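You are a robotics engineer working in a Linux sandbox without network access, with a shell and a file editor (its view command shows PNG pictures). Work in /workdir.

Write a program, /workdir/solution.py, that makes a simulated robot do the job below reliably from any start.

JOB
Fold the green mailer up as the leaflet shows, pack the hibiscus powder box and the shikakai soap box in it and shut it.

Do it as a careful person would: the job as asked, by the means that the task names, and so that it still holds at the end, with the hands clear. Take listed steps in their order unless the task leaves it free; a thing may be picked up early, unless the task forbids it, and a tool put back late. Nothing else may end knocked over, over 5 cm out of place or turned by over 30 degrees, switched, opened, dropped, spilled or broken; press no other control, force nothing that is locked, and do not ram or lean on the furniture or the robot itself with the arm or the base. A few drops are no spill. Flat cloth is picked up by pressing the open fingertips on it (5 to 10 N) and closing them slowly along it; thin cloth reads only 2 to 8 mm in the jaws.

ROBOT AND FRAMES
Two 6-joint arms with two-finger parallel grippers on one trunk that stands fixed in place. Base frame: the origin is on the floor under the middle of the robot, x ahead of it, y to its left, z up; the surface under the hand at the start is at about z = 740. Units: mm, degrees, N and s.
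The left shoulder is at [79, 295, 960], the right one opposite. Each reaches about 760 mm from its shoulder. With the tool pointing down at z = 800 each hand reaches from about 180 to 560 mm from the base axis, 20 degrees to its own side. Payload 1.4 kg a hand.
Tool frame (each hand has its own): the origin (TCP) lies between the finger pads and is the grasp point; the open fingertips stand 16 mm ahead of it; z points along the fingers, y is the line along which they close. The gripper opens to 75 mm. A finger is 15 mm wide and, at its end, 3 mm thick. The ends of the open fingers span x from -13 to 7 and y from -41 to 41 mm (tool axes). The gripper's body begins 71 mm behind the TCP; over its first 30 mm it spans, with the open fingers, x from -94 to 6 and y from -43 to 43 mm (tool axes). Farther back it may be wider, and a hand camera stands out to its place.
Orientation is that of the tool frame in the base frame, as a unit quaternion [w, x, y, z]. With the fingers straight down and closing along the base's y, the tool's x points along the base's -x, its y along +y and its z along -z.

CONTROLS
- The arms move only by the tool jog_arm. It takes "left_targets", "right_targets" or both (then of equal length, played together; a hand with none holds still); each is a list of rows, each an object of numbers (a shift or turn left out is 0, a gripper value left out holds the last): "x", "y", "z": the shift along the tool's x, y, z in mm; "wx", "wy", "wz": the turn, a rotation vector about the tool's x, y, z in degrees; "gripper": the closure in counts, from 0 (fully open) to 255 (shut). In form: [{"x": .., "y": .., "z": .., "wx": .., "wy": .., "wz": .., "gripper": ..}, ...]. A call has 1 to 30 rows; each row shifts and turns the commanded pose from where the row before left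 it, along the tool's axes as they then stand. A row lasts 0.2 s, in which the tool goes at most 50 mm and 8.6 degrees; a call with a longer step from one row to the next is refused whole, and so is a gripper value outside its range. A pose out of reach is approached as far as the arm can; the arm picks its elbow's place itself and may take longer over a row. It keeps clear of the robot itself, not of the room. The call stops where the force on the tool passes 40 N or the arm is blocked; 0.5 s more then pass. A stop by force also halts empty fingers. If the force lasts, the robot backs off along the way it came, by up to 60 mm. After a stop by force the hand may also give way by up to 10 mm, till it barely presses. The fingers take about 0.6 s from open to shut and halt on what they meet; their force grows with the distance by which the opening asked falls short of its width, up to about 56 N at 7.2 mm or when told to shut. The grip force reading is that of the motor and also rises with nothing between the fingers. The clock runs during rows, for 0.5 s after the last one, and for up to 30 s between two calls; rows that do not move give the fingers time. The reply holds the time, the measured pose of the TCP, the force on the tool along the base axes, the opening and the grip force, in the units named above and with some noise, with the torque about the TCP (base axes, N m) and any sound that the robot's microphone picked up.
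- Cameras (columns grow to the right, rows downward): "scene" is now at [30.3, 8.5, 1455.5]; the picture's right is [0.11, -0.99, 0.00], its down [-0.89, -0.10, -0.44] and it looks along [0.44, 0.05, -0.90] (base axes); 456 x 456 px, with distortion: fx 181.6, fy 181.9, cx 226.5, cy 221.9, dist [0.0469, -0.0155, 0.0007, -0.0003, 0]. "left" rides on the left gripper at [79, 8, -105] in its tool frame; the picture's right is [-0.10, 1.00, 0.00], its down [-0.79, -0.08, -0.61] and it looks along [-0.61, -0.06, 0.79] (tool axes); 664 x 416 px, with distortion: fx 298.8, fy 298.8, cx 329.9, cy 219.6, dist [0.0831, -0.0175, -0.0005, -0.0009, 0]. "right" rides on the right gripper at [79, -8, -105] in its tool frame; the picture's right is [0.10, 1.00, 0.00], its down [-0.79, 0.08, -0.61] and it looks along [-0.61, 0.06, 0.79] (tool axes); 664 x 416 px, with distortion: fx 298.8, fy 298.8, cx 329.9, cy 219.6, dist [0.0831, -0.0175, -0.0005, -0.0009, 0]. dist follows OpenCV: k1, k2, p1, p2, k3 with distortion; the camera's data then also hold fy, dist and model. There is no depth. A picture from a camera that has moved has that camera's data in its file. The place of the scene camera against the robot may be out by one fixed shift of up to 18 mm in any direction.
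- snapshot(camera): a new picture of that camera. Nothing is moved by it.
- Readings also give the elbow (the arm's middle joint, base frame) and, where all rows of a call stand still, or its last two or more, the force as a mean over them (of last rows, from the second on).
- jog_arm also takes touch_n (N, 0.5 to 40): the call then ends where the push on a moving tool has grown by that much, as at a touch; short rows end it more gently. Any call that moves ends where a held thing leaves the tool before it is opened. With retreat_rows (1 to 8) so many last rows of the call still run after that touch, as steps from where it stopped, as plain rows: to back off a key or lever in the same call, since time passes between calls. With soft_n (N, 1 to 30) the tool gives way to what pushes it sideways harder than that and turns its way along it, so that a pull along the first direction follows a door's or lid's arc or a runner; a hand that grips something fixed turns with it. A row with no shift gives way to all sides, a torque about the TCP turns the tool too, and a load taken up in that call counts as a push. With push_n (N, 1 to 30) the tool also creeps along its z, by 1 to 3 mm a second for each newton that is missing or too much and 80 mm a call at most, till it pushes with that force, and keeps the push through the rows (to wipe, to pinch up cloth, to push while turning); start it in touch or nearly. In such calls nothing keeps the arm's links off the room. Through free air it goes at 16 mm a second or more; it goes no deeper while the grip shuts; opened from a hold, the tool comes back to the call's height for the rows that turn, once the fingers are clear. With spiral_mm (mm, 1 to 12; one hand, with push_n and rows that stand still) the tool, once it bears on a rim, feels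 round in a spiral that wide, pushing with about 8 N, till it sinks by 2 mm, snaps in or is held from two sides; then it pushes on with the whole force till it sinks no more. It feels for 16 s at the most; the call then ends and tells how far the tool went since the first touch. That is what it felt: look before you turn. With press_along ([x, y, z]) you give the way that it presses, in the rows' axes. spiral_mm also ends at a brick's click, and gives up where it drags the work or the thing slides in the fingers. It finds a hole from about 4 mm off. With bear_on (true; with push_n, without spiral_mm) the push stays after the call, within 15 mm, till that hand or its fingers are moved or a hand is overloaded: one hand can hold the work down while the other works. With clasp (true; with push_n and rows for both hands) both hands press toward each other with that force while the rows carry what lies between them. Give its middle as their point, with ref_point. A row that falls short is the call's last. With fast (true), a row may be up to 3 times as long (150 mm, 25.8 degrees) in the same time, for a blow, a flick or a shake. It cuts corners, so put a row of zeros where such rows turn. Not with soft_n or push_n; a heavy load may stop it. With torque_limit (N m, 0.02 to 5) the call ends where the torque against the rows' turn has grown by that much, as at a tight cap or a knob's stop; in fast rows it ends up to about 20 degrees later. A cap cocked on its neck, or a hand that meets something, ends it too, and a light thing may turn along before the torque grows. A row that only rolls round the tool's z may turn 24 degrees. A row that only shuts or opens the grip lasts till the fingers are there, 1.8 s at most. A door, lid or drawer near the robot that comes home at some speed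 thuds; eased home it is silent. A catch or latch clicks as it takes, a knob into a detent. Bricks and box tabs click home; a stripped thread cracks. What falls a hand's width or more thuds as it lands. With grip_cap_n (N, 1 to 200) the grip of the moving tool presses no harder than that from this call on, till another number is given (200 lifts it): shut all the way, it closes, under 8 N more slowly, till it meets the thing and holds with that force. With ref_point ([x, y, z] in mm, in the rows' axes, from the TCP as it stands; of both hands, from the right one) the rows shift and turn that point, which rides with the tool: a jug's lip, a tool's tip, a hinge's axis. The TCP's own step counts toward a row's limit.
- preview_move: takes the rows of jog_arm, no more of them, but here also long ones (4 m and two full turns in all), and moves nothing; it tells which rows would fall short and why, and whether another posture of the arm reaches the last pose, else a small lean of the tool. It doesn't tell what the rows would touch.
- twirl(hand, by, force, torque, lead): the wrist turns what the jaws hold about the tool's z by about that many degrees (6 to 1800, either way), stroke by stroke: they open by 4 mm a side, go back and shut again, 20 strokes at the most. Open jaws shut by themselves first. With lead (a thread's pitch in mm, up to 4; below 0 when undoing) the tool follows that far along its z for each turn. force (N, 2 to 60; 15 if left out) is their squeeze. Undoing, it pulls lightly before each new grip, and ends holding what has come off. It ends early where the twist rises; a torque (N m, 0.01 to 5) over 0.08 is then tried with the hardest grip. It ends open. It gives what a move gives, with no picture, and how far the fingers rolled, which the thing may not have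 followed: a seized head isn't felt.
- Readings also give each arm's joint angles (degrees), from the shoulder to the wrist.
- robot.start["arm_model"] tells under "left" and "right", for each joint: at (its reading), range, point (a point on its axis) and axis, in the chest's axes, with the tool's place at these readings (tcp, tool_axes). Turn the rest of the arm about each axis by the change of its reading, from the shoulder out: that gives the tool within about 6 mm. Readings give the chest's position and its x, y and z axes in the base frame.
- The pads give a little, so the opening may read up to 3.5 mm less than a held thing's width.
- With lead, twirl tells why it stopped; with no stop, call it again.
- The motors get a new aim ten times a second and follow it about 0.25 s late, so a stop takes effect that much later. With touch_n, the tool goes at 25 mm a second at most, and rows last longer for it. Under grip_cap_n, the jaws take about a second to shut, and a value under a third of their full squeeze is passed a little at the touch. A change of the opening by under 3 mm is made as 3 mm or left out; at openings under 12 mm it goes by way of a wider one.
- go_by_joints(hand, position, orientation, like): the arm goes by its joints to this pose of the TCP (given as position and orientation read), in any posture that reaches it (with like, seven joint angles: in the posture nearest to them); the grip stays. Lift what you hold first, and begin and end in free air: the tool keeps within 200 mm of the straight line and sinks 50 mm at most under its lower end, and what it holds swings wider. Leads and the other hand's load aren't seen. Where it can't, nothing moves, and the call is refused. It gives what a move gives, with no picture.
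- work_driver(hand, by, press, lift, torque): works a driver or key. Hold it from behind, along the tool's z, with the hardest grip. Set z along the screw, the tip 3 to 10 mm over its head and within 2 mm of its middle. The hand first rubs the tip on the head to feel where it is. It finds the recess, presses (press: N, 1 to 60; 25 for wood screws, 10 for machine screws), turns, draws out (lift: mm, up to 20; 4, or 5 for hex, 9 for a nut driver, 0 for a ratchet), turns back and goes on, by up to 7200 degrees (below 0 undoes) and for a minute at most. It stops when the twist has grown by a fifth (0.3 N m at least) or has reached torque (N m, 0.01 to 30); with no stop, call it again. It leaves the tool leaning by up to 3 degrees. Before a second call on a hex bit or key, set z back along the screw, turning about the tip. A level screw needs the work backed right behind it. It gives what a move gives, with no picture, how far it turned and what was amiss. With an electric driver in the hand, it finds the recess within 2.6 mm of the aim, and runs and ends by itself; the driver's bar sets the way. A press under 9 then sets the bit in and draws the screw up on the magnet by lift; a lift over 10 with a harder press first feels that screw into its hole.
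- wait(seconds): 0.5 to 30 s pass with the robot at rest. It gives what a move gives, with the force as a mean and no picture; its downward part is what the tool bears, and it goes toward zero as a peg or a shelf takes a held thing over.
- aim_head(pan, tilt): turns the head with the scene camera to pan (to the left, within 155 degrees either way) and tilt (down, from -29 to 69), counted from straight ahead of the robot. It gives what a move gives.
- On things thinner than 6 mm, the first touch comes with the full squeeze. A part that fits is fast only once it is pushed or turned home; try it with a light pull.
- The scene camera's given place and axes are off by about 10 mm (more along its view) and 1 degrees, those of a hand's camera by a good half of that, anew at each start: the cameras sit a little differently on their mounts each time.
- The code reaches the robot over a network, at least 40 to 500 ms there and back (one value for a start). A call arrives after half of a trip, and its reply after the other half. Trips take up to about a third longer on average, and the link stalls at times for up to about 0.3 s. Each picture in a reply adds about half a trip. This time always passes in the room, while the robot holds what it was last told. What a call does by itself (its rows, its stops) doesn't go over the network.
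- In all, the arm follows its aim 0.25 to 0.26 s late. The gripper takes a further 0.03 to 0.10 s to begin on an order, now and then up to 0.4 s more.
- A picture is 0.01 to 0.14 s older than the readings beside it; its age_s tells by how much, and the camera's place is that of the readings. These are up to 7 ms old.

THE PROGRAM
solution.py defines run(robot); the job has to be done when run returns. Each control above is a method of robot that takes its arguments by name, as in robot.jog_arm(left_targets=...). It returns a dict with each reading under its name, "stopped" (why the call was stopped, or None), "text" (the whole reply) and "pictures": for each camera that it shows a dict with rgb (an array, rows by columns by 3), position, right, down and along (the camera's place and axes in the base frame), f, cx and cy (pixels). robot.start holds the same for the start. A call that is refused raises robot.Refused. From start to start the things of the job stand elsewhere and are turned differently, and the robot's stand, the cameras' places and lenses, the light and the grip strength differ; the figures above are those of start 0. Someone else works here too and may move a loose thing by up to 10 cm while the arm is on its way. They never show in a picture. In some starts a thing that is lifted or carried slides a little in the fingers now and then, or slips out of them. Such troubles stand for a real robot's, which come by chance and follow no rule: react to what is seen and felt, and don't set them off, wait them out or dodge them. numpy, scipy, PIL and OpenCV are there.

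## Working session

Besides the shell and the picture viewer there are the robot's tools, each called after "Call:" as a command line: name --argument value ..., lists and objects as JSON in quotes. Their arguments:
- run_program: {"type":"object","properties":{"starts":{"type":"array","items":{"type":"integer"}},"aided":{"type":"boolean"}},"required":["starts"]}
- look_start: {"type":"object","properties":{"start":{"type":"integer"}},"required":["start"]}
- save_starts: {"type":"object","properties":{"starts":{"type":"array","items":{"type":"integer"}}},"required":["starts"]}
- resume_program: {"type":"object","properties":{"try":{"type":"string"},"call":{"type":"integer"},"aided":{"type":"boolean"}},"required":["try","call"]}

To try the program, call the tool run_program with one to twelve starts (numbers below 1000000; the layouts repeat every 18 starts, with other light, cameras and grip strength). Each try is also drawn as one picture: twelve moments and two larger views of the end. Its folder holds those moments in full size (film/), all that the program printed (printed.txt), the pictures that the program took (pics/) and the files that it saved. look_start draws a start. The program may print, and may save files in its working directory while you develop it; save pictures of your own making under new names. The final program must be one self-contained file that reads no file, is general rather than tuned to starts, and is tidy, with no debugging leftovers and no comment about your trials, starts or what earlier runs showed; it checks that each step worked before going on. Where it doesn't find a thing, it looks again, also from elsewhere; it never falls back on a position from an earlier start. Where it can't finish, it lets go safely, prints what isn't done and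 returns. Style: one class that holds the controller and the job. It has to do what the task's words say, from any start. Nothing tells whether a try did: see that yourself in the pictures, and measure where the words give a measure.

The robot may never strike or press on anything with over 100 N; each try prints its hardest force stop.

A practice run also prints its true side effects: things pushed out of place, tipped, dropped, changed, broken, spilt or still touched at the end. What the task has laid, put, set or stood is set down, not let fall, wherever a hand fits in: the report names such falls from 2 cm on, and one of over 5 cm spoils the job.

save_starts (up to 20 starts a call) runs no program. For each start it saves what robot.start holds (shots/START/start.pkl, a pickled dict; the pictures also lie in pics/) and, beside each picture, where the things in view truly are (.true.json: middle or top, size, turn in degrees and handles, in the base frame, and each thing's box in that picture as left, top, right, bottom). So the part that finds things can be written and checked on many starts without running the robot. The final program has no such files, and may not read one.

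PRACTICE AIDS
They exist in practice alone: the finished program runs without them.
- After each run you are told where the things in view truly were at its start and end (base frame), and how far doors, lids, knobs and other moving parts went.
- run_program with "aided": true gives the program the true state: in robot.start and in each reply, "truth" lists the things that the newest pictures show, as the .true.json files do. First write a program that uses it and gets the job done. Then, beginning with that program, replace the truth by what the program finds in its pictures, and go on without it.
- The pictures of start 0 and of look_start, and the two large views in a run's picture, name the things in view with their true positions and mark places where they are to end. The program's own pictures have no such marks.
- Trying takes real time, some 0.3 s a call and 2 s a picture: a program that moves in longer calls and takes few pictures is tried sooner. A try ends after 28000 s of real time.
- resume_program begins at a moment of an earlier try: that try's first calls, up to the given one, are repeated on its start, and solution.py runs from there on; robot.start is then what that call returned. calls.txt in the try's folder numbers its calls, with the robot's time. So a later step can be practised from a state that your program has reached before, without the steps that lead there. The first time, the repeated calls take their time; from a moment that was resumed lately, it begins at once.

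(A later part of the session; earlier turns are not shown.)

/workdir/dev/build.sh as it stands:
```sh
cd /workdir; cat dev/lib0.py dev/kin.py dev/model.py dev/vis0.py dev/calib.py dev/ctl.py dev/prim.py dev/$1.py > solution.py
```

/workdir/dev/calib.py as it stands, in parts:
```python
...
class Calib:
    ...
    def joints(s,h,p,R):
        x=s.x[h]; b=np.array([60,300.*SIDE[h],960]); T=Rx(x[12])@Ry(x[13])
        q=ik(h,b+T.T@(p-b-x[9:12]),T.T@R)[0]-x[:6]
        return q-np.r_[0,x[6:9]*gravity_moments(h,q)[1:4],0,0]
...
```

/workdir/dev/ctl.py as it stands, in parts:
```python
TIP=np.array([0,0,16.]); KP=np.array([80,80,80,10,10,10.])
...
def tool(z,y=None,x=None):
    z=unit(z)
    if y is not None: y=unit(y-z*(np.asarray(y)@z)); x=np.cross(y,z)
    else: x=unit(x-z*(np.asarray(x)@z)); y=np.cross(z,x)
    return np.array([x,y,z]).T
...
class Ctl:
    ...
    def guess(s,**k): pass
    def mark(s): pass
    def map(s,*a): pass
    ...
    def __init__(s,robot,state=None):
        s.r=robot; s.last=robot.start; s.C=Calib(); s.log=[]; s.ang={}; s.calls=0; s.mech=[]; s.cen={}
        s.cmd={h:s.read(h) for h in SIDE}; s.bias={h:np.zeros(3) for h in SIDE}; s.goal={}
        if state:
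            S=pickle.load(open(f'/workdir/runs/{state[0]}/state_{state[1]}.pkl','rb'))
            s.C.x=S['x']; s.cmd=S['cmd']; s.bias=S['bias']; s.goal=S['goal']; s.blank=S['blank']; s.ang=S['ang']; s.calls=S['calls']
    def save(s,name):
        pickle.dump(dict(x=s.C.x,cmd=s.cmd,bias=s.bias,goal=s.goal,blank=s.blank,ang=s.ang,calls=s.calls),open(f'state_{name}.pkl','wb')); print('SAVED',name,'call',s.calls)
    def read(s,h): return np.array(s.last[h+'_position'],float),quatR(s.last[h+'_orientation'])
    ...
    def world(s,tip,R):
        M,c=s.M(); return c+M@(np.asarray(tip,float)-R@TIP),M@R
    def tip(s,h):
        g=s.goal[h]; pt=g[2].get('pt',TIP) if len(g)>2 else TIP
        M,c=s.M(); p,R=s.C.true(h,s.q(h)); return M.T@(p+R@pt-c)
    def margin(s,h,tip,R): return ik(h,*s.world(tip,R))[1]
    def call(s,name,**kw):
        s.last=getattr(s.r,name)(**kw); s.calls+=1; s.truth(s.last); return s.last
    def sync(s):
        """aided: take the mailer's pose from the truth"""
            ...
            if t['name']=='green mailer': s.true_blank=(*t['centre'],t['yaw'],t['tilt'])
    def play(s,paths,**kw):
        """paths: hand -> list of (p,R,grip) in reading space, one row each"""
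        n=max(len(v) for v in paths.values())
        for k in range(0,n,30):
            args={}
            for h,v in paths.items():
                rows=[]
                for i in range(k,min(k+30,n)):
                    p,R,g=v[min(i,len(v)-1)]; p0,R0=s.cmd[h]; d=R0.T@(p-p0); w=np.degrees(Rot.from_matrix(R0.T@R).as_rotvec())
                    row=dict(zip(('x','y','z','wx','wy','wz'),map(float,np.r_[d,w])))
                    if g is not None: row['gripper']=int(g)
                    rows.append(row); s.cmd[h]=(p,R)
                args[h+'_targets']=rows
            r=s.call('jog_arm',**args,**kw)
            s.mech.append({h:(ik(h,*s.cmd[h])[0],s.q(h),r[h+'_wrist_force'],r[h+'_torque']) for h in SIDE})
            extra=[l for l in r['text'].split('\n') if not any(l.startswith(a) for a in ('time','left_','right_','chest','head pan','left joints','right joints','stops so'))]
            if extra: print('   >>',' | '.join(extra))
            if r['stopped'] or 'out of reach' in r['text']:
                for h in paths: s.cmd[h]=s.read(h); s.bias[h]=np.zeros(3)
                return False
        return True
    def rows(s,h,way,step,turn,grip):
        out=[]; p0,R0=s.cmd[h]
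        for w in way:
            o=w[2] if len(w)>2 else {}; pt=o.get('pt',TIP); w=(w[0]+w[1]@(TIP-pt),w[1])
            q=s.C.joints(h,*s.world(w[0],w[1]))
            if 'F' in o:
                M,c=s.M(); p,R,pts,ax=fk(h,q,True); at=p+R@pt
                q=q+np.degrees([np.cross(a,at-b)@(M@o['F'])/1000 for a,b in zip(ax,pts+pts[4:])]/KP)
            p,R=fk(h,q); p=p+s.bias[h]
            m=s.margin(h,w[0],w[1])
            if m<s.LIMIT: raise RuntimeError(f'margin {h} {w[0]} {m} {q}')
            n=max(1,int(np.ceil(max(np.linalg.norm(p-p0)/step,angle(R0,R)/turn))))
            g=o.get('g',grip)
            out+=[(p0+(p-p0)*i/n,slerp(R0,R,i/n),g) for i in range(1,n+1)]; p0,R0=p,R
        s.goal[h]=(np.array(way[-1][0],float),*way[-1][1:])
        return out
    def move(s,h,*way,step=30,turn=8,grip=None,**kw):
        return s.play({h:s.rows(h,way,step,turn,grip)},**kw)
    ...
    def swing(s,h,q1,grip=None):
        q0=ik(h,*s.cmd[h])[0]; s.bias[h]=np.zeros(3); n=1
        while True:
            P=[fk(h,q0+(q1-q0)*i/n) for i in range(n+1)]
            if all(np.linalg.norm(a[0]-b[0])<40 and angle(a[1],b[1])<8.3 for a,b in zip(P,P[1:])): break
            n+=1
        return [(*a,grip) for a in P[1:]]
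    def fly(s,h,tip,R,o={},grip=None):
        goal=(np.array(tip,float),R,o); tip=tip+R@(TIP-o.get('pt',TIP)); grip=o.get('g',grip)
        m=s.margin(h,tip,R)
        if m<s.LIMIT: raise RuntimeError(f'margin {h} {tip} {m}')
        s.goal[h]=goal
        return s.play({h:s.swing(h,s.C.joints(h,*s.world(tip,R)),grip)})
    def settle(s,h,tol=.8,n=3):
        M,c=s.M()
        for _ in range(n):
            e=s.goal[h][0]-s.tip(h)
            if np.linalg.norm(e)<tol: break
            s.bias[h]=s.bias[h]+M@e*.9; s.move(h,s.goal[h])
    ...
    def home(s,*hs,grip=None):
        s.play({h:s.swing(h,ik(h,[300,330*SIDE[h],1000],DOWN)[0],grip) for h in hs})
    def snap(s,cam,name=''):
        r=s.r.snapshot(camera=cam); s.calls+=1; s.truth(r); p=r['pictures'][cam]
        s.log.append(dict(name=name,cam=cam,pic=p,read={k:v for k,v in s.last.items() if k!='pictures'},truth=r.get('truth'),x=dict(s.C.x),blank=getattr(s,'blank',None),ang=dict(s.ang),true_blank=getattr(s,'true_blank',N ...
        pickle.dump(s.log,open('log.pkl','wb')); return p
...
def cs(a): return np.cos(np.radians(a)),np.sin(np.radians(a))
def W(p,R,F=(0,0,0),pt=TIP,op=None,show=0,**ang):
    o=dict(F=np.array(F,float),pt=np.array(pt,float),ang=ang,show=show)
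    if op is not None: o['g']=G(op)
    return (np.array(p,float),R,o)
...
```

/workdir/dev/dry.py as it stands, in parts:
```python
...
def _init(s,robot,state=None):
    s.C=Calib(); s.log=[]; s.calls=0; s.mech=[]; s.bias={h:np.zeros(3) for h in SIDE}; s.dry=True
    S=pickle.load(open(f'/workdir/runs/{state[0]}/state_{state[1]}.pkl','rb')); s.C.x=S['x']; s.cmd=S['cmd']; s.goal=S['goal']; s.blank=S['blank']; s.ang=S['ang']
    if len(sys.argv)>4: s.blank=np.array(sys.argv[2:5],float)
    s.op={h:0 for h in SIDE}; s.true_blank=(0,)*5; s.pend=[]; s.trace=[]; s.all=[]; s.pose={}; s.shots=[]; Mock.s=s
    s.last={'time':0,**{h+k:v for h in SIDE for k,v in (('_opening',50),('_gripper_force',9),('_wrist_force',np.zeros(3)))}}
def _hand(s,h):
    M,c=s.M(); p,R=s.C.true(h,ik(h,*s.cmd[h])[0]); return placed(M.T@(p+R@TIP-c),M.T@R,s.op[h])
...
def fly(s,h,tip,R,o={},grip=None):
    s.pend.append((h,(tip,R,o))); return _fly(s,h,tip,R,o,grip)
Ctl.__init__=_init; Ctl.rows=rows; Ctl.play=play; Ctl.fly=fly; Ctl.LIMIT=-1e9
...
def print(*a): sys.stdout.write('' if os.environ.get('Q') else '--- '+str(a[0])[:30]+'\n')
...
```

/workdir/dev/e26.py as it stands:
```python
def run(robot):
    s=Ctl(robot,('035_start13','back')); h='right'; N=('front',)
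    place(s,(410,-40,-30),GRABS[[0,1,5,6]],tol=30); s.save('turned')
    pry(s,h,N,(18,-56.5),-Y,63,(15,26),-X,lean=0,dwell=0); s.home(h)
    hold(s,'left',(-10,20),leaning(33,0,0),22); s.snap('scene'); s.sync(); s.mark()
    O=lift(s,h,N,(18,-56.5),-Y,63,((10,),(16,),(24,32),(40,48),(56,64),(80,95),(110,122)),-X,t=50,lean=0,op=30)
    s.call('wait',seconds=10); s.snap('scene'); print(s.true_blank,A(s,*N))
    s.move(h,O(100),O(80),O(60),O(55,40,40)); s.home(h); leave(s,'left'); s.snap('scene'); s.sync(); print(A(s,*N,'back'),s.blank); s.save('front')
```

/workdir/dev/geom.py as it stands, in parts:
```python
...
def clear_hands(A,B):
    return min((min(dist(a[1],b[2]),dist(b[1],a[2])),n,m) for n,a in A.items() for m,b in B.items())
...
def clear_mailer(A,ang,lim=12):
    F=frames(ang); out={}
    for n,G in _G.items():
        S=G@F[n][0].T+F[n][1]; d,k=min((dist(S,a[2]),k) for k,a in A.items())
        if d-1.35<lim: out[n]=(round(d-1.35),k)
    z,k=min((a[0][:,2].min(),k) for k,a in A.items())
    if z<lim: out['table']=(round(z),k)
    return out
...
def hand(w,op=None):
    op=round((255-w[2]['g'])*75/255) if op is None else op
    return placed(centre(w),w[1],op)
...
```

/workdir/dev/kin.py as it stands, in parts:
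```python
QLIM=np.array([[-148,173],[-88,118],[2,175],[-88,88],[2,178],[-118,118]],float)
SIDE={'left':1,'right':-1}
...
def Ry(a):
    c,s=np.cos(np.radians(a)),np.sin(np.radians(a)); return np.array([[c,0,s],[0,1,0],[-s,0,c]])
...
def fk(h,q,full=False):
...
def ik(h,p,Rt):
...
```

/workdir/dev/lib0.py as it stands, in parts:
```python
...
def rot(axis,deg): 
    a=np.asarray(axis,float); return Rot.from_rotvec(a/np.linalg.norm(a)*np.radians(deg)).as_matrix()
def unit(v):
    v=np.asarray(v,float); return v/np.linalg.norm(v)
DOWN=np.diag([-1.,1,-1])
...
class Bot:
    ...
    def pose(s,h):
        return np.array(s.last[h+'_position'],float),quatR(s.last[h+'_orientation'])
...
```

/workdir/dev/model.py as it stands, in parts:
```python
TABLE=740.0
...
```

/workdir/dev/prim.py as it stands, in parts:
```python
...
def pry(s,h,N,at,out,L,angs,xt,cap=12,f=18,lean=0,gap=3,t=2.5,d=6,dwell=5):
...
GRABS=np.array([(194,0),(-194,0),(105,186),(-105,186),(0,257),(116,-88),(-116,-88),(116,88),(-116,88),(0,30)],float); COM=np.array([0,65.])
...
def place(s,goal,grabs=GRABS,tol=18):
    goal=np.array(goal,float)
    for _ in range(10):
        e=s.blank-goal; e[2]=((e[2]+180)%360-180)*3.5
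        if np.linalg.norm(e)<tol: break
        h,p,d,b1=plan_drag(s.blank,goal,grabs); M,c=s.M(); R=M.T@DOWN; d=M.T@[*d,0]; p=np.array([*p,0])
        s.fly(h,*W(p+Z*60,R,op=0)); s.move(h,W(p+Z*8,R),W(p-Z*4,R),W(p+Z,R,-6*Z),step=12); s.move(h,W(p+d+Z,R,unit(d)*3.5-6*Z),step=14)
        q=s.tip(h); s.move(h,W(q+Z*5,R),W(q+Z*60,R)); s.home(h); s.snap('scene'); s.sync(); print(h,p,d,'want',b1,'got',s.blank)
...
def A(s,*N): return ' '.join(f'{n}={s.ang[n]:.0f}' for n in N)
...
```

Call:
resume_program --try "035_start13" --call 93 --aided true

```text
start 13: the program crashed; ended at 298 s after 69 calls; force stops 1, the hardest at 40 N; side effects: none; picture: runs/045_start13/film.png
truly, at the start (base frame, mm): green mailer middle [409.0, -35.0, 741.0], turned -80.0 degrees; hibiscus powder box middle [502.0, 205.0, 749.0], turned 17.0 degrees; green mailer inside top [413.0, -35.0, 743.0], turned -80.0 degrees; shikakai soap box middle [372.0, 252.0, 749.0], turned -177.0 degrees; green mailer left inner wall middle [376.0, 156.0, 741.0], turned to 0.0 degrees (shut 90.0, open 0.0); green mailer left wall top middle [382.0, 122.0, 741.0], turned to 0.0 degrees (shut 90.0, open 0.0); green mailer left outer wall middle [388.0, 88.0, 741.0], turned to -0.0 degrees (shut 90.0, open 0.0); green mailer left front ear middle [304.0, 63.0, 741.0], turned to -0.0 degrees (shut 90.0, open 0.0); folded uniform shorts middle [378.0, -617.0, 763.0], turned -90.0 degrees; green mailer left back ear middle [475.0, 93.0, 741.0], turned to 0.0 degrees (shut 90.0, open 0.0); folded uniform shorts middle [366.0, -627.0, 747.0], turned -91.0 degrees; green mailer right inner wall middle [442.0, -227.0, 741.0], turned to 0.0 degrees (shut 90.0, open 0.0); green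 mailer left lid wing middle [563.0, 98.0, 741.0], turned to 0.0 degrees (shut 90.0, open 0.0); green mailer front wall middle [323.0, -50.0, 741.0], turned to 0.0 degrees (shut 90.0, open 0.0); green mailer right front ear middle [343.0, -163.0, 741.0], turned to -0.0 degrees (shut 90.0, open 0.0); green mailer right wall top middle [436.0, -193.0, 741.0], turned to 0.0 degrees (shut 90.0, open 0.0)
truly, at the end (base frame, mm): green mailer middle [438.0, -221.0, 789.0], turned -16.0 degrees; hibiscus powder box middle [502.0, 205.0, 749.0], turned 17.0 degrees; green mailer inside top [439.0, -218.0, 787.0], turned -16.0 degrees; shikakai soap box middle [370.0, 256.0, 749.0], turned -173.0 degrees; green mailer left lid wing middle [379.0, -49.0, 742.0], turned to 0.1 degrees (shut 90.0, open 0.0); green mailer tuck flap middle [503.0, 1.0, 742.0], turned to -0.5 degrees (shut 90.0, open 0.0); green mailer lid middle [480.0, -78.0, 742.0], turned to -0.2 degrees (shut 90.0, open 0.0); green mailer left back ear middle [345.0, -131.0, 742.0], turned to 0.1 degrees (shut 90.0, open 0.0); green mailer back wall middle [456.0, -161.0, 742.0], turned to 57.2 degrees (shut 90.0, open 0.0); green mailer left front ear middle [316.0, -231.0, 864.0], turned to 0.0 degrees (shut 90.0, open 0.0); green mailer front wall middle [426.0, -264.0, 865.0], turned to 7.0 degrees (shut 90.0, open 0.0); green mailer right lid wing middle [580.0, -107.0, 747.0], turned to 11.8 degrees (shut 90.0, open 0.0); green mailer left outer wall middle [318.0, -186.0, 789.0], turned to 0.2 degrees (shut 90.0, open 0.0); green mailer left wall top middle [285.0, -177.0, 789.0], turned to -0.1 degrees (shut 90.0, open 0.0); green mailer left inner wall middle [252.0, -167.0, 790.0], turned to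 0.1 degrees (shut 90.0, open 0.0); green mailer right back ear middle [566.0, -195.0, 742.0], turned to 0.2 degrees (shut 90.0, open 0.0)
truly, parts that move: green mailer left inner wall turns from 90 (shut) to 0 (open) degrees: 0 at the start, 0 to 0.1 on the way, 0.1 at the end; green mailer left wall top turns from 90 (shut) to 0 (open) degrees: 0 at the start, -0.1 to 0 on the way, -0.1 at the end; green mailer left outer wall turns from 90 (shut) to 0 (open) degrees: -0 at the start, -0 to 0.2 on the way, 0.2 at the end; green mailer left front ear turns from 90 (shut) to 0 (open) degrees: -0 at the start, -0.1 to 0.1 on the way, 0 at the end; green mailer left back ear turns from 90 (shut) to 0 (open) degrees: 0 at the start, 0 to 0.1 on the way, 0.1 at the end; green mailer right inner wall turns from 90 (shut) to 0 (open) degrees: 0 at the start, 0 to 0.2 on the way, 0.1 at the end; green mailer left lid wing turns from 90 (shut) to 0 (open) degrees: 0 at the start, 0 to 0.1 on the way, 0.1 at the end; green mailer front wall turns from 90 (shut) to 0 (open) degrees: 0 at the start, 0 to 27.1 on the way, 7 at the end
right [194.   0.   0.] [-50.4 119.8   0. ] want [445.4  18.6 -75.9] got [438.3   8.  -70.3]
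right [116. -88.   0.] [87.3 96.3  0. ] want [500.9 -30.1 -52.1] got [484.3 -27.6 -49.8]
left [-194.    0.    0.] [  6.7 -79.7   0. ] want [458.1 -53.5 -39.4] got [464.1 -51.4 -38.2]
right [-116.  -88.    0.] [  80.3 -102.2    0. ] want [ 458.5 -125.9  -21.2] got [ 453.  -103.8  -15.4]
right [-116.  -88.    0.] [-27.6  35.5   0. ] want [442.5 -81.2 -21.6] got [443.4 -86.2 -24.7]
right [116. -88.   0.] [-75.   27.8   0. ] want [407.4 -28.4 -31.2] got [407.  -29.1 -31.9]
SAVED turned call 129
   >> right hand out of reach, approached as far as the arm can: row 1 (row 1: the arm can't take that pose from this posture; short by 0.0 mm and 5.0 degrees)
('front',) [0 g0 o67.6,-2.8 i-4.2,-0.3] [0 g10 o64.2,-2.4 i-2.4,-0.0] [15 g15 o61.7,13.6 i-2.5,-0.1] [27 g8 o56.5,25.0 i-2.8,-0.4] rest [7.0]
   >> stopped in row 7 (right hand): the force on the tool passed its limit at 40 N (the readings are from after the stop); the commanded pose is now the measured one
('front',) [7 [ 0.1 -0.3  2.4]] [7 [-2.   2.9  3.7]] [7 [-1.9 -0.9  0.5]] [7 [-1.5 -0.3  3.2]] [7 [-3.   6.5  9.7]] [7 [-2.3 10.4 11.6]] [7 [-5.4 14.6 11.6]] [7 [-7.6 16.8  7.1]] [7 [-6.5 12.6 -1.5]]
(438.0, -221.0, 789.0, -16.0, 57) front=7
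Traceback (most recent call last):
  File "solution.py", line 487, in run
    s.move(h,O(100),O(80),O(60),O(55,40,40)); s.home(h); leave(s,'left'); s.snap('scene'); s.sync(); print(A(s,*N,'back'),s.blank); s.save('front')
                                                         ~~~~~^^^^^^^^^^
  File "solution.py", line 445, in leave
    g=s.goal[h]; pt=g[2]['pt']; s.move(h,W(g[0]+unit(d)*6,g[1],pt=pt),W(g[0]+d,g[1],pt=pt)); s.home(h)
                                ~~~~~~^^^^^^^^^^^^^^^^^^^^^^^^^^^^^^^^^^^^^^^^^^^^^^^^^^^^^
  File "solution.py", line 312, in move
    return s.play({h:s.rows(h,way,step,turn,grip)},**kw)
                     ~~~~~~^^^^^^^^^^^^^^^^^^^^^^
  File "solution.py", line 305, in rows
    if m<s.LIMIT: raise RuntimeError(f'margin {h} {w[0]} {m} {q}')
                  ^^^^^^^^^^^^^^^^^^^^^^^^^^^^^^^^^^^^^^^^^^^^^^^^
RuntimeError: margin left [-10.   20.    8.7] -7.213305997917018 [ 56.2  86.5  13.7  56.  108.9  39.7]
```

```bash
cd /workdir; ls runs/045_start13/film runs/045_start13/pics | head -40; tail -25 runs/045_start13/calls.txt | cut -c1-150
```

```text
runs/045_start13/film:
00_164s.png
01_173s.png
02_176s.png
03_187s.png
04_198s.png
05_210s.png
06_210s.png
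07_231s.png
08_247s.png
09_265s.png
10_279s.png
11_298s.png

runs/045_start13/pics:
122_scene.json
122_scene.png
129_scene.json
129_scene.png
136_scene.json
136_scene.png
143_scene.json
143_scene.png
150_scene.json
150_scene.png
156_scene.json
156_scene.png
162_scene.json
162_scene.png
181_scene.json
181_scene.png
196_scene.json
196_scene.png
138 249.3 s jog_arm
139 251.4 s jog_arm
140 252.7 s jog_arm
141 255.2 s jog_arm
142 258.2 s jog_arm
143 259.3 s jog_arm
144 260.2 s jog_arm
145 264.7 s jog_arm
146 264.9 s snapshot
147 267.3 s jog_arm
148 268.2 s jog_arm
149 269.1 s jog_arm
150 270.5 s jog_arm
151 272.2 s jog_arm
152 273.1 s jog_arm
153 274.2 s jog_arm
154 275.9 s jog_arm
155 277.4 s jog_arm
156 279.0 s jog_arm
157 280.9 s jog_arm
158 282.6 s jog_arm
159 293.4 s wait
160 293.5 s snapshot
161 295.4 s jog_arm
162 297.7 s jog_arm
```

View /workdir/runs/045_start13/film.png

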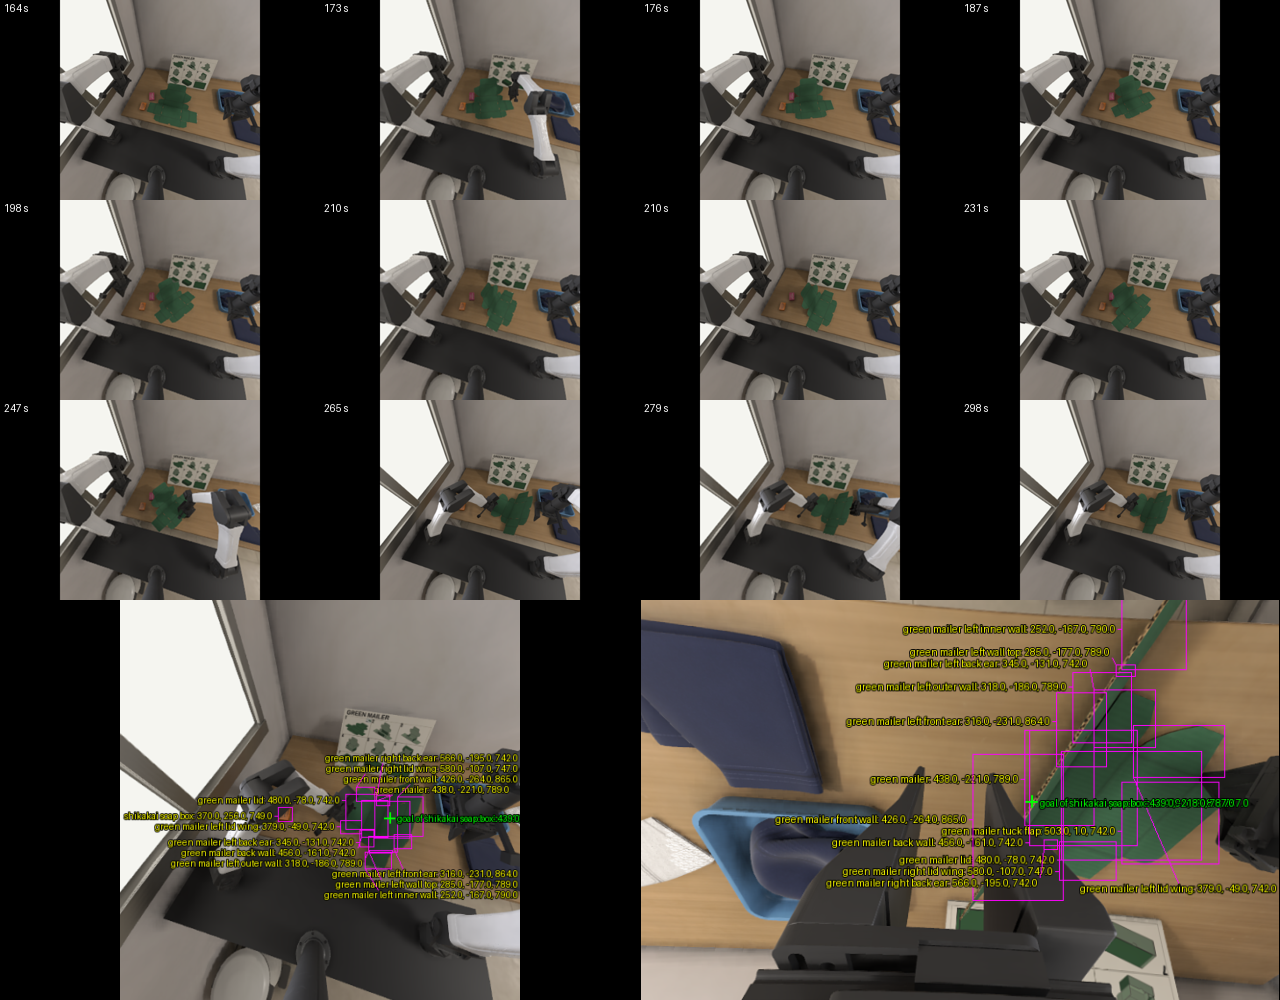

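```bash
cd /workdir; python3 - <<'EOF'
p='/workdir/dev/ctl.py'; t=open(p).read()
i=t.index('    def fly('); j=t.index('    def settle')
t=t[:i]+'''    def high(s,h,p,R):
        """joints of a pose over (p,R) that is clear of the lid"""
        top=TABLE+(235 if s.ang.get('back',0)>10 else 130); b=unit((p-[60,300*SIDE[h],0])*[1,1,0])
        for d in (0,20,40,70,100,140):
            for sg in (-1,1):
                P=p+sg*b*d; P[2]=max(P[2],top)
                if ik(h,P,R)[1]>3: return s.C.joints(h,P,R)
        print('no high pose'); return s.C.joints(h,p,R)
    def swings(s,h,qs,grip=None):
        rows=[]; c0=s.cmd[h]
        for q in qs: rows+=s.swing(h,q,grip); s.cmd[h]=rows[-1][:2]
        s.cmd[h]=c0; return rows
    def fly(s,h,tip,R,o={},grip=None):
        goal=(np.array(tip,float),R,o); tip=tip+R@(TIP-o.get('pt',TIP)); grip=o.get('g',grip)
        m=s.margin(h,tip,R)
        if m<s.LIMIT: raise RuntimeError(f'margin {h} {tip} {m}')
        s.goal[h]=goal; w=s.world(tip,R)
        return s.play({h:s.swings(h,[s.high(h,*s.cmd[h]),s.high(h,*w),s.C.joints(h,*w)],grip)})
'''+t[j:]
t=t.replace("s.play({h:s.swing(h,ik(h,[300,330*SIDE[h],1000],DOWN)[0],grip) for h in hs})","s.play({h:s.swings(h,[s.high(h,*s.cmd[h]),ik(h,[300,330*SIDE[h],1000],DOWN)[0]],grip) for h in hs})")
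open(p,'w').write(t)
p='/workdir/dev/dry.py'; t=open(p).read()
t=t.replace("def play(s,paths,**kw):\n    for h,v in paths.items():\n","""def play(s,paths,**kw):
    for h,v in paths.items():
        if len(v)>6 and (not s.pend or s.flying) and not os.environ.get('Q'):
            oh='left' if h=='right' else 'right'; other=hand(s.pose[oh],s.op[oh]) if s.pose.get(oh) else _hand(s,oh)
            for i,r in list(enumerate(v))[1::2]:
                s.cmd[h]=r[:2]; A=_hand(s,h); D={k:v for k,v in clear_mailer(A,s.ang,6).items()}; c=clear_hands(A,other)[0]
                if D or c<15: sys.stdout.write(f'  FLY {h} {i}/{len(v)} {D} hands {c:.0f}\\n')
        s.flying=False
""").replace("s.pend.append((h,(tip,R,o)));","s.flying=True; s.pend.append((h,(tip,R,o)));").replace("s.all=[];","s.all=[]; s.flying=False;")
open(p,'w').write(t)
EOF
cd dev; sed -i "s/('035_start13','back')/('045_start13','turned')/; /place(s/d; s/(15,26)/(15,24)/" e26.py; python3 dry.py e26 | head -20; sh build.sh e26
```

```text
--- ('front',)
--- no high pose
r [ 18 -35  39] m41 HANDS16 
--- ('front',)
--- (0, 0, 0, 0, 0)
--- front=55 back=55
```

```bash
cd /workdir; python3 - <<'EOF'
p='/workdir/dev/ctl.py'; t=open(p).read()
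i=t.index('        for d in (0,20,40,70'); j=t.index("        print('no high")
t=t[:i]+'''        up=np.cross(R[:,2],-Z); up=up/(np.linalg.norm(up)+1e-9)*np.arccos(np.clip(-R[2,2],-1,1))
        for _,d,f in sorted((abs(d)+60*f,d,f) for d in (0,-30,30,-60,-100,-150) for f in (0,.25,.5,.75,1)):
            P=p+b*d; P[2]=max(P[2],top); Q=Rot.from_rotvec(up*f).as_matrix()@R
            if ik(h,P,Q)[1]>3: return s.C.joints(h,P,Q)
'''+t[j:]
open(p,'w').write(t)
EOF
cd dev; python3 dry.py e26 | head -20; sh build.sh e26
```

```text
--- ('front',)
r [ 18 -35  39] m41 HANDS16 
--- ('front',)
--- (0, 0, 0, 0, 0)
--- front=55 back=55
```

Call:
resume_program --try "045_start13" --call 129 --aided true

```text
start 13: the program ran to its end; ended at 314 s after 40 calls; force stops 1, the hardest at 46 N; side effects: none; picture: runs/046_start13/film.png
truly, at the start (base frame, mm): green mailer middle [409.0, -35.0, 741.0], turned -80.0 degrees; hibiscus powder box middle [502.0, 205.0, 749.0], turned 17.0 degrees; green mailer inside top [413.0, -35.0, 743.0], turned -80.0 degrees; shikakai soap box middle [372.0, 252.0, 749.0], turned -177.0 degrees; green mailer left inner wall middle [376.0, 156.0, 741.0], turned to 0.0 degrees (shut 90.0, open 0.0); green mailer left wall top middle [382.0, 122.0, 741.0], turned to 0.0 degrees (shut 90.0, open 0.0); green mailer left outer wall middle [388.0, 88.0, 741.0], turned to -0.0 degrees (shut 90.0, open 0.0); green mailer left front ear middle [304.0, 63.0, 741.0], turned to -0.0 degrees (shut 90.0, open 0.0); folded uniform shorts middle [378.0, -617.0, 763.0], turned -90.0 degrees; green mailer left back ear middle [475.0, 93.0, 741.0], turned to 0.0 degrees (shut 90.0, open 0.0); folded uniform shorts middle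 [366.0, -627.0, 747.0], turned -91.0 degrees; green mailer right inner wall middle [442.0, -227.0, 741.0], turned to 0.0 degrees (shut 90.0, open 0.0); green mailer left lid wing middle [563.0, 98.0, 741.0], turned to 0.0 degrees (shut 90.0, open 0.0); green mailer front wall middle [323.0, -50.0, 741.0], turned to 0.0 degrees (shut 90.0, open 0.0); green mailer right front ear middle [343.0, -163.0, 741.0], turned to -0.0 degrees (shut 90.0, open 0.0); green mailer right wall top middle [436.0, -193.0, 741.0], turned to 0.0 degrees (shut 90.0, open 0.0)
truly, at the end (base frame, mm): green mailer middle [430.0, -23.0, 741.0], turned -27.0 degrees; hibiscus powder box middle [502.0, 205.0, 749.0], turned 17.0 degrees; green mailer inside top [432.0, -20.0, 743.0], turned -27.0 degrees; shikakai soap box middle [370.0, 256.0, 749.0], turned -173.0 degrees; green mailer left lid wing middle [394.0, 136.0, 839.0], turned to 0.1 degrees (shut 90.0, open 0.0); green mailer tuck flap middle [509.0, 129.0, 906.0], turned to -1.1 degrees (shut 90.0, open 0.0); green mailer left back ear middle [362.0, 95.0, 766.0], turned to 0.1 degrees (shut 90.0, open 0.0); green mailer lid middle [487.0, 87.0, 838.0], turned to -0.4 degrees (shut 90.0, open 0.0); green mailer front wall middle [390.0, -101.0, 747.0], turned to 9.5 degrees (shut 90.0, open 0.0); green mailer left inner wall middle [258.0, 66.0, 742.0], turned to 0.1 degrees (shut 90.0, open 0.0); green mailer right front ear middle [492.0, -153.0, 746.0], turned to 0.0 degrees (shut 90.0, open 0.0); green mailer left wall top middle [288.0, 51.0, 742.0], turned to -0.1 degrees (shut 90.0, open 0.0); green mailer left front ear middle [288.0, -47.0, 746.0], turned to 0.0 degrees (shut 90.0, open 0.0); green mailer left outer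 wall middle [319.0, 35.0, 742.0], turned to 0.5 degrees (shut 90.0, open 0.0); folded uniform shorts middle [378.0, -617.0, 763.0], turned -90.0 degrees; green mailer back wall middle [464.0, 43.0, 768.0], turned to 55.3 degrees (shut 90.0, open 0.0)
truly, parts that move: green mailer left inner wall turns from 90 (shut) to 0 (open) degrees: 0 at the start, 0 to 0.1 on the way, 0.1 at the end; green mailer left wall top turns from 90 (shut) to 0 (open) degrees: 0 at the start, -0.1 to 0 on the way, -0.1 at the end; green mailer left outer wall turns from 90 (shut) to 0 (open) degrees: -0 at the start, -0 to 2.3 on the way, 0.5 at the end; green mailer left front ear turns from 90 (shut) to 0 (open) degrees: -0 at the start, -0.1 to 0.1 on the way, 0 at the end; green mailer left back ear turns from 90 (shut) to 0 (open) degrees: 0 at the start, 0 to 0.1 on the way, 0.1 at the end; green mailer right inner wall turns from 90 (shut) to 0 (open) degrees: 0 at the start, 0 to 0.2 on the way, 0.1 at the end; green mailer left lid wing turns from 90 (shut) to 0 (open) degrees: 0 at the start, 0 to 0.1 on the way, 0.1 at the end; green mailer front wall turns from 90 (shut) to 0 (open) degrees: 0 at the start, 0 to 25 on the way, 9.5 at the end
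   >> right hand out of reach, approached as far as the arm can: row 1 (row 1: the arm can't take that pose from this posture; short by 0.0 mm and 5.0 degrees)
('front',) [0 g0 o68.1,-2.8 i-3.5,-0.3] [0 g11 o63.9,-2.5 i-2.4,-0.0] [15 g8 o61.5,13.2 i-2.8,-0.3] [25 g9 o57.1,23.0 i-2.9,-0.1] rest [6.5]
   >> stopped in row 2 (right hand): the force on the tool passed its limit at 46 N (the readings are from after the stop); the commanded pose is now the measured one
('front',) [6 [0.5 0.3 2.1]] [7 [2.4 3.9 4.5]] [8 [ 0.7 -0.7  0.5]] [10 [ 0.7 -2.5 -1.8]] [17 [ 3.9 -3.3 -3.3]] [22 [ 6.2 -1.  -2.7]] [24 [10.   0.  -1.4]] [24 [11.6  2.9 -1.1]] [20 [  8.2  -3.3 -12.2]]
(433.0, -8.0, 754.0, -24.0, 13) front=20
front=10 back=55 [430.  -23.  -27.4]
SAVED front call 169
```

```bash
cd /workdir; python3 - <<'EOF'
p='/workdir/dev/ctl.py'; t=open(p).read()
i=t.index("            s.mech.append("); j=t.index("            extra=")
t=t[:i]+'''            s.note(paths)
'''+t[j:]
t=t.replace("            if r['stopped'] or 'out of reach' in r['text']:","            if r['stopped']:")
t=t.replace("if extra: print('   >>',' | '.join(extra))","if extra: print('   >>',s.calls,' | '.join(extra)[:150])")
t=t.replace("    def rows(s,h,way","""    def note(s,paths):
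        M,c=s.M(); tb=getattr(s,'true_blank',None); f=lambda v:','.join('%.0f'%a for a in v)
        mv=f(np.r_[(M.T@(np.array(tb[:3])-c))[:2],tb[2]-741,(tb[3]-s.blank[2]+180)%360-180,tb[4]]) if tb else ''
        ch={n:round(a) for n,a in s.ang.items() if abs(a-s.seen.get(n,-99))>.9}; s.seen.update({n:s.ang[n] for n in ch})
        o=' '.join(f"{h[0]}{'*'*(h in paths)} g{f(s.goal[h][0])} e{f(s.tip(h)-s.goal[h][0])} F{f(M.T@s.last[h+'_wrist_force'])} op{s.last[h+'_opening']:.1f}/{s.last[h+'_gripper_force']:.0f}" for h in SIDE if h in s.goal and np.linalg.norm(s.tip(h)-s.goal[h][0])<60)
        open('trace.txt','a').write(f"{s.calls} {o} mv{mv} {' '.join(f'{n}={a}' for n,a in ch.items())}\\n")
    def rows(s,h,way""").replace("s.mech=[]; s.cen={}","s.seen={}")
t=t.replace("            m=s.margin(h,w[0],w[1])\n","            m=s.margin(h,w[0],w[1]); q=np.clip(q,QLIM[:,0]+1,QLIM[:,1]-1); p,R=fk(h,q); p=p+s.bias[h]\n")
t=t.replace("                q=q+np.degrees([np.cross(a,at-b)@(M@o['F'])/1000 for","                q=q+np.degrees([(np.cross(a,at-b)@(M@o['F'])+a@(M@o.get('T',0*Z)))/1000 for")
t=t.replace("def W(p,R,F=(0,0,0),pt=TIP,op=None,show=0,**ang):\n    o=dict(","def W(p,R,F=(0,0,0),pt=TIP,op=None,show=0,T=0*Z,**ang):\n    o=dict(T=T,")
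open(p,'w').write(t)
EOF
cat >> dev/prim.py <<'EOF'
def pinch_fold(s,h,n,at,out,L,a1,xt,a0,deep=25,op=30,lean=0,f=10,dwell=0,k=1):
    """one hand: slide a finger under the raised panel, pinch it and turn it about its hinge"""
    ax=np.cross(out,Z); at=np.array([*at,1.35]); D=tool(-Z,x=xt)@Ry(-lean); sg=np.sign(D[:,1]@out); t=max(25,a0); po=np.array([0,sg*op/2,16])
    R=lambda a:rot(ax,a-90)@D
    if a0<20:
        d=min(deep,(L*np.sin(np.radians(a0))-2.7)/np.sin(np.radians(t))); e=at+out*L*np.cos(np.radians(a0))+Z*1.35
        s.fly(h,*W(e+out*8+Z*50,R(t),pt=po,op=op)); s.move(h,W(e+out*8+Z*6,R(t),pt=po)); s.settle(h)
        s.move(h,W(e+out*8,R(t),-1.5*Z,po),W(e-out*(d+4),R(t),-Z-out,po),step=6)
        p=s.tip(h); at=at+out*((p-e)@out+d*np.cos(np.radians(t)))
        s.move(h,W(at+rot(ax,t)@(out*(L-d)-Z*1.35),R(t),pt=po,**{n:t}),step=6)
    else:
        d=deep; P=lambda r,op=None:W(at+rot(ax,t)@(out*r+Z*(op0/2-8)),R(t),op=op); op0=op
        w=P(L+10,op); s.fly(h,w[0]+Z*40,*w[1:]); s.move(h,w); s.settle(h); s.move(h,P(L-d),step=10)
    Q=lambda a,op=None,f=0,r=0,v=0:W(at+rot(ax,a)@(out*r+Z*v),R(a),-f*Z,np.array([0,0,16])+D.T@-Z*(L-d),op,T=ax*k*(f>0)*min(14*(a-a0),6*a+100),**{n:a})
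    s.move(h,Q(t,0),Q(t),Q(t),Q(t),step=5,grip_cap_n=200)
    for aa in np.array_split(np.linspace(t,a1,int((a1-t)/8)+2)[1:],3): s.move(h,*[Q(a,f=f) for a in aa],turn=4)
    if dwell: s.call('wait',seconds=dwell)
    b=max(t,a1*.55-3); s.move(h,*[Q(a,f=f*(a-b)/(a1-b)) for a in np.linspace(a1,b,5)[1:]]); s.move(h,Q(b,op),Q(b),Q(b),Q(b,r=d+15),step=10); s.guess(**{n:b}); s.snap(h); s.sync(); print(n,'rest',s.ang[n],s.blank)
EOF
cat > dev/e27.py <<'EOF'
def run(robot):
    s=Ctl(robot,('045_start13','turned')); h='right'; N=('front',)
    place(s,(400,-40,10),GRABS[[0,1,5,6]],tol=35); s.save('side')
    pry(s,h,N,(25,-56.5),-Y,63,(15,27),-X,lean=0,dwell=0); s.save('pried')
    pinch_fold(s,h,'front',(25,-56.5),-Y,63,60,-X,max(5,s.ang['front']))
    pinch_fold(s,h,'front',(25,-56.5),-Y,63,124,-X,s.ang['front'],dwell=10)
    s.home(h); s.snap('scene'); s.sync(); print(A(s,*N,'back'),s.blank); s.save('front')
EOF
cd dev; python3 dry.py e27 | head -20; sh build.sh e27
```

```text
--- ('front',)
r [ 25 -50   1] m24 front:-4(f-1_0)
r [ 25 -50   1] m24 front:-4(f-1_0)
r [ 25 -50   1] m24 front:-4(f-1_0)
r [ 25 -50   1] m24 front:-4(f-1_0)
r [ 25 -50   1] m29 front:-4(f-1_0)
--- front
r [ 25 -56   1] m4  q[ 38  74  35  84 113  31]
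r [ 25 -56   1] m-11  q[ 40  86  14  99 119  35]
--- front
--- front=65 back=55
```

```bash
cd /workdir/dev; sed -i "s/(400,-40,10)/(390,-60,12)/; s/dwell=10)/dwell=10,lean=-22)/" e27.py; python3 dry.py e27 | grep -v 'front:-4' | head -20; sh build.sh e27
```

```text
--- ('front',)
r [  25 -127   53] m8  q[ -3  69  60  80  29 -33]
--- front
r [  25 -116   84] m-34  q[  3  91  14 122  43 -44]
r [  25 -116   44] m-30  q[  3  95  14 118  43 -44]
r [ 25 -86  26] m-26  q[  6  97  14 114  40 -40]
r [ 25 -56   1] m-26 table:3(body) q[  6  97  14 114  41 -40]
r [ 25 -56   1] m-26 table:3(body) q[  6  97  14 114  41 -40]
r [ 25 -56   1] m-26 table:3(body) q[  6  97  14 114  41 -40]
r [ 25 -56   1] m-26 table:3(body) q[  6  97  14 114  41 -40]
r [ 25 -56   1] m-21  q[  7  95  14 109  46 -31]
r [ 25 -56   1] m-18  q[  9  92  14 106  51 -23]
r [ 25 -56   1] m-15  q[ 12  90  14 103  57 -16]
r [ 25 -56   1] m-14  q[ 14  88  14 102  63  -9]
r [ 25 -56   1] m-13  q[ 17  87  14 101  69  -3]
r [ 25 -56   1] m-13  q[ 20  86  14 101  75   2]
r [ 25 -56   1] m-14  q[ 22  86  14 102  81   8]
r [ 25 -56   1] m-15  q[ 25  86  14 103  88  13]
r [ 25 -56   1] m-16  q[ 28  86  14 104  93  19]
r [ 25 -56   1] m-18  q[ 31  87  14 106  99  24]
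```

Call:
resume_program --try "045_start13" --call 129 --aided true

```text
start 13: the program crashed; ended at 368 s after 70 calls; force stops 0; side effects: none; picture: runs/047_start13/film.png
truly, at the start (base frame, mm): green mailer middle [409.0, -35.0, 741.0], turned -80.0 degrees; hibiscus powder box middle [502.0, 205.0, 749.0], turned 17.0 degrees; green mailer inside top [413.0, -35.0, 743.0], turned -80.0 degrees; shikakai soap box middle [372.0, 252.0, 749.0], turned -177.0 degrees; green mailer left inner wall middle [376.0, 156.0, 741.0], turned to 0.0 degrees (shut 90.0, open 0.0); green mailer left wall top middle [382.0, 122.0, 741.0], turned to 0.0 degrees (shut 90.0, open 0.0); green mailer left outer wall middle [388.0, 88.0, 741.0], turned to -0.0 degrees (shut 90.0, open 0.0); green mailer left front ear middle [304.0, 63.0, 741.0], turned to -0.0 degrees (shut 90.0, open 0.0); folded uniform shorts middle [378.0, -617.0, 763.0], turned -90.0 degrees; green mailer left back ear middle [475.0, 93.0, 741.0], turned to 0.0 degrees (shut 90.0, open 0.0); folded uniform shorts middle [366.0, -627.0, 747.0], turned -91.0 degrees; green mailer right inner wall middle [442.0, -227.0, 741.0], turned to 0.0 degrees (shut 90.0, open 0.0); green mailer left lid wing middle [563.0, 98.0, 741.0], turned to 0.0 degrees (shut 90.0, open 0.0); green mailer front wall middle [323.0, -50.0, 741.0], turned to 0.0 degrees (shut 90.0, open 0.0); green mailer right front ear middle [343.0, -163.0, 741.0], turned to -0.0 degrees (shut 90.0, open 0.0); green mailer right wall top middle [436.0, -193.0, 741.0], turned to 0.0 degrees (shut 90.0, open 0.0)
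truly, at the end (base frame, mm): green mailer middle [362.0, -79.0, 741.0], turned 20.0 degrees; hibiscus powder box middle [502.0, 205.0, 749.0], turned 17.0 degrees; green mailer inside top [360.0, -76.0, 743.0], turned 20.0 degrees; shikakai soap box middle [370.0, 256.0, 749.0], turned -173.0 degrees; green mailer front wall middle [392.0, -162.0, 745.0], turned to 7.3 degrees (shut 90.0, open 0.0); green mailer right front ear middle [499.0, -122.0, 745.0], turned to 0.0 degrees (shut 90.0, open 0.0); green mailer right outer wall middle [479.0, -37.0, 742.0], turned to 0.4 degrees (shut 90.0, open 0.0); green mailer left front ear middle [283.0, -200.0, 745.0], turned to 0.1 degrees (shut 90.0, open 0.0); green mailer back wall middle [336.0, -9.0, 767.0], turned to 54.6 degrees (shut 90.0, open 0.0); green mailer right wall top middle [512.0, -25.0, 742.0], turned to -0.1 degrees (shut 90.0, open 0.0); green mailer right back ear middle [445.0, 29.0, 766.0], turned to 0.2 degrees (shut 90.0, open 0.0); green mailer left outer wall middle [244.0, -122.0, 742.0], turned to 0.2 degrees (shut 90.0, open 0.0); green mailer right inner wall middle [544.0, -13.0, 742.0], turned to 0.1 degrees (shut 90.0, open 0.0); green mailer lid middle [319.0, 38.0, 837.0], turned to -0.7 degrees (shut 90.0, open 0.0); green mailer left back ear middle [229.0, -49.0, 766.0], turned to 0.1 degrees (shut 90.0, open 0.0); green mailer left wall top middle [211.0, -134.0, 742.0], turned to -0.1 degrees (shut 90.0, open 0.0)
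truly, parts that move: green mailer left inner wall turns from 90 (shut) to 0 (open) degrees: 0 at the start, 0 to 0.1 on the way, 0.1 at the end; green mailer left wall top turns from 90 (shut) to 0 (open) degrees: 0 at the start, -0.1 to 0 on the way, -0.1 at the end; green mailer left outer wall turns from 90 (shut) to 0 (open) degrees: -0 at the start, -0 to 0.2 on the way, 0.2 at the end; green mailer left front ear turns from 90 (shut) to 0 (open) degrees: -0 at the start, -0.1 to 0.1 on the way, 0.1 at the end; green mailer left back ear turns from 90 (shut) to 0 (open) degrees: 0 at the start, 0 to 0.1 on the way, 0.1 at the end; green mailer right inner wall turns from 90 (shut) to 0 (open) degrees: 0 at the start, 0 to 0.1 on the way, 0.1 at the end; green mailer left lid wing turns from 90 (shut) to 0 (open) degrees: 0 at the start, 0 to 0.1 on the way, 0.1 at the end; green mailer front wall turns from 90 (shut) to 0 (open) degrees: 0 at the start, -0.2 to 15.5 on the way, 7.3 at the end
right [116. -88.   0.] [38.2 23.8  0. ] want [433.  -35.6 -25.7] got [431.3 -35.3 -22.3]
right [116. -88.   0.] [18.4 -7.7  0. ] want [441.  -49.9 -20.9] got [442.1 -48.6 -21.1]
right [-116.  -88.    0.] [  71.9 -186.6    0. ] want [ 418.1 -180.8    0.1] got [ 409.1 -158.     7.3]
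right [-116.  -88.    0.] [10.1 79.4  0. ] want [419.2 -97.4   1.3] got [ 421.  -110.4   -2.8]
right [-116.  -88.    0.] [  2.2 -44.9   0. ] want [ 415.1 -142.8    1.2] got [ 414.3 -137.6    2.3]
right [-116.  -88.    0.] [ -0.8 -20.    0. ] want [ 411.7 -152.5    3.9] got [ 413.3 -151.     3.6]
right [116. -88.   0.] [-42. 123.   0.] want [360.2 -57.1  10.1] got [351.1 -73.1  20.7]
right [116. -88.   0.] [  8.2 -18.2   0. ] want [364.3 -84.3  20.1] got [364.  -82.9  19.5]
right [116. -88.   0.] [  1. -20.   0.] want [372.1 -95.7  18. ] got [371.5 -91.5  17.9]
right [116. -88.   0.] [-1.6 19.9  0. ] want [363.3 -78.6  19.5] got [361.3 -78.9  20.2]
SAVED side call 189
('front',) [0 g0 o66.0,-3.0 i-5.7,-0.5] [0 g10 o64.4,-2.8 i-4.3,-0.3] [16 g10 o61.7,14.1 i-3.9,0.3] [7 g0 o47.0,21.8 i-0.3,0.5] rest [7.3]
SAVED pried call 199
Traceback (most recent call last):
  File "solution.py", line 520, in run
    pinch_fold(s,h,'front',(25,-56.5),-Y,63,60,-X,max(5,s.ang['front']))
    ~~~~~~~~~~^^^^^^^^^^^^^^^^^^^^^^^^^^^^^^^^^^^^^^^^^^^^^^^^^^^^^^^^^^
  File "solution.py", line 504, in pinch_fold
    s.fly(h,*W(e+out*8+Z*50,R(t),pt=po,op=op)); s.move(h,W(e+out*8+Z*6,R(t),pt=po)); s.settle(h)
    ~~~~~^^^^^^^^^^^^^^^^^^^^^^^^^^^^^^^^^^^^^
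  File "solution.py", line 343, in fly
    if m<s.LIMIT: raise RuntimeError(f'margin {h} {tip} {m}')
                  ^^^^^^^^^^^^^^^^^^^^^^^^^^^^^^^^^^^^^^^^^^^
RuntimeError: margin right [  25.  -120.7   66.3] -7.434734126446742
```

```bash
cd /workdir; cat > dev/e27.py <<'EOF'
def run(robot):
    s=Ctl(robot,('047_start13','pried')); h='right'; N=('front',)
    pinch_fold(s,h,'front',(25,-56.5),-Y,63,60,-X,max(5,s.ang['front']),lean=14); s.mark()
    pinch_fold(s,h,'front',(25,-56.5),-Y,63,124,-X,s.ang['front'],dwell=10,lean=22); s.map(-50,-30,-10,10,30,50)
    s.home(h); s.snap('scene'); s.sync(); print(A(s,*N,'back'),s.blank); s.save('front')
EOF
cd dev; python3 dry.py e27 | grep -v 'front:-4' | head -30; sh build.sh e27
```

```text
--- front
--- front
yaw -50       -30       -10       10        30        50         (columns y 150..-250)
540 ......... ......... .......47 .....2... ......... .........
510 ......... .......25 ......488 ....164.. ......... .........
480 ........2 ......269 .....3898 ....4884. ......... .........
450 ........3 ......489 ....17988 ...18887. ..21..... .........
420 ........p .....2689 ....59988 ...498882 ..4641... .........
390 ......... ......469 ...169988 ...798883 ..7884... .........
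360 ......... ......ppp ...278888 ..3998884 .288872.. .........
330 ......... .......pp ...356788 ..5998894 .398884.. ..2......
300 ......... .......pp ....ppppp ..6998895 .5988851. 46741....
--- front=65 back=55
```

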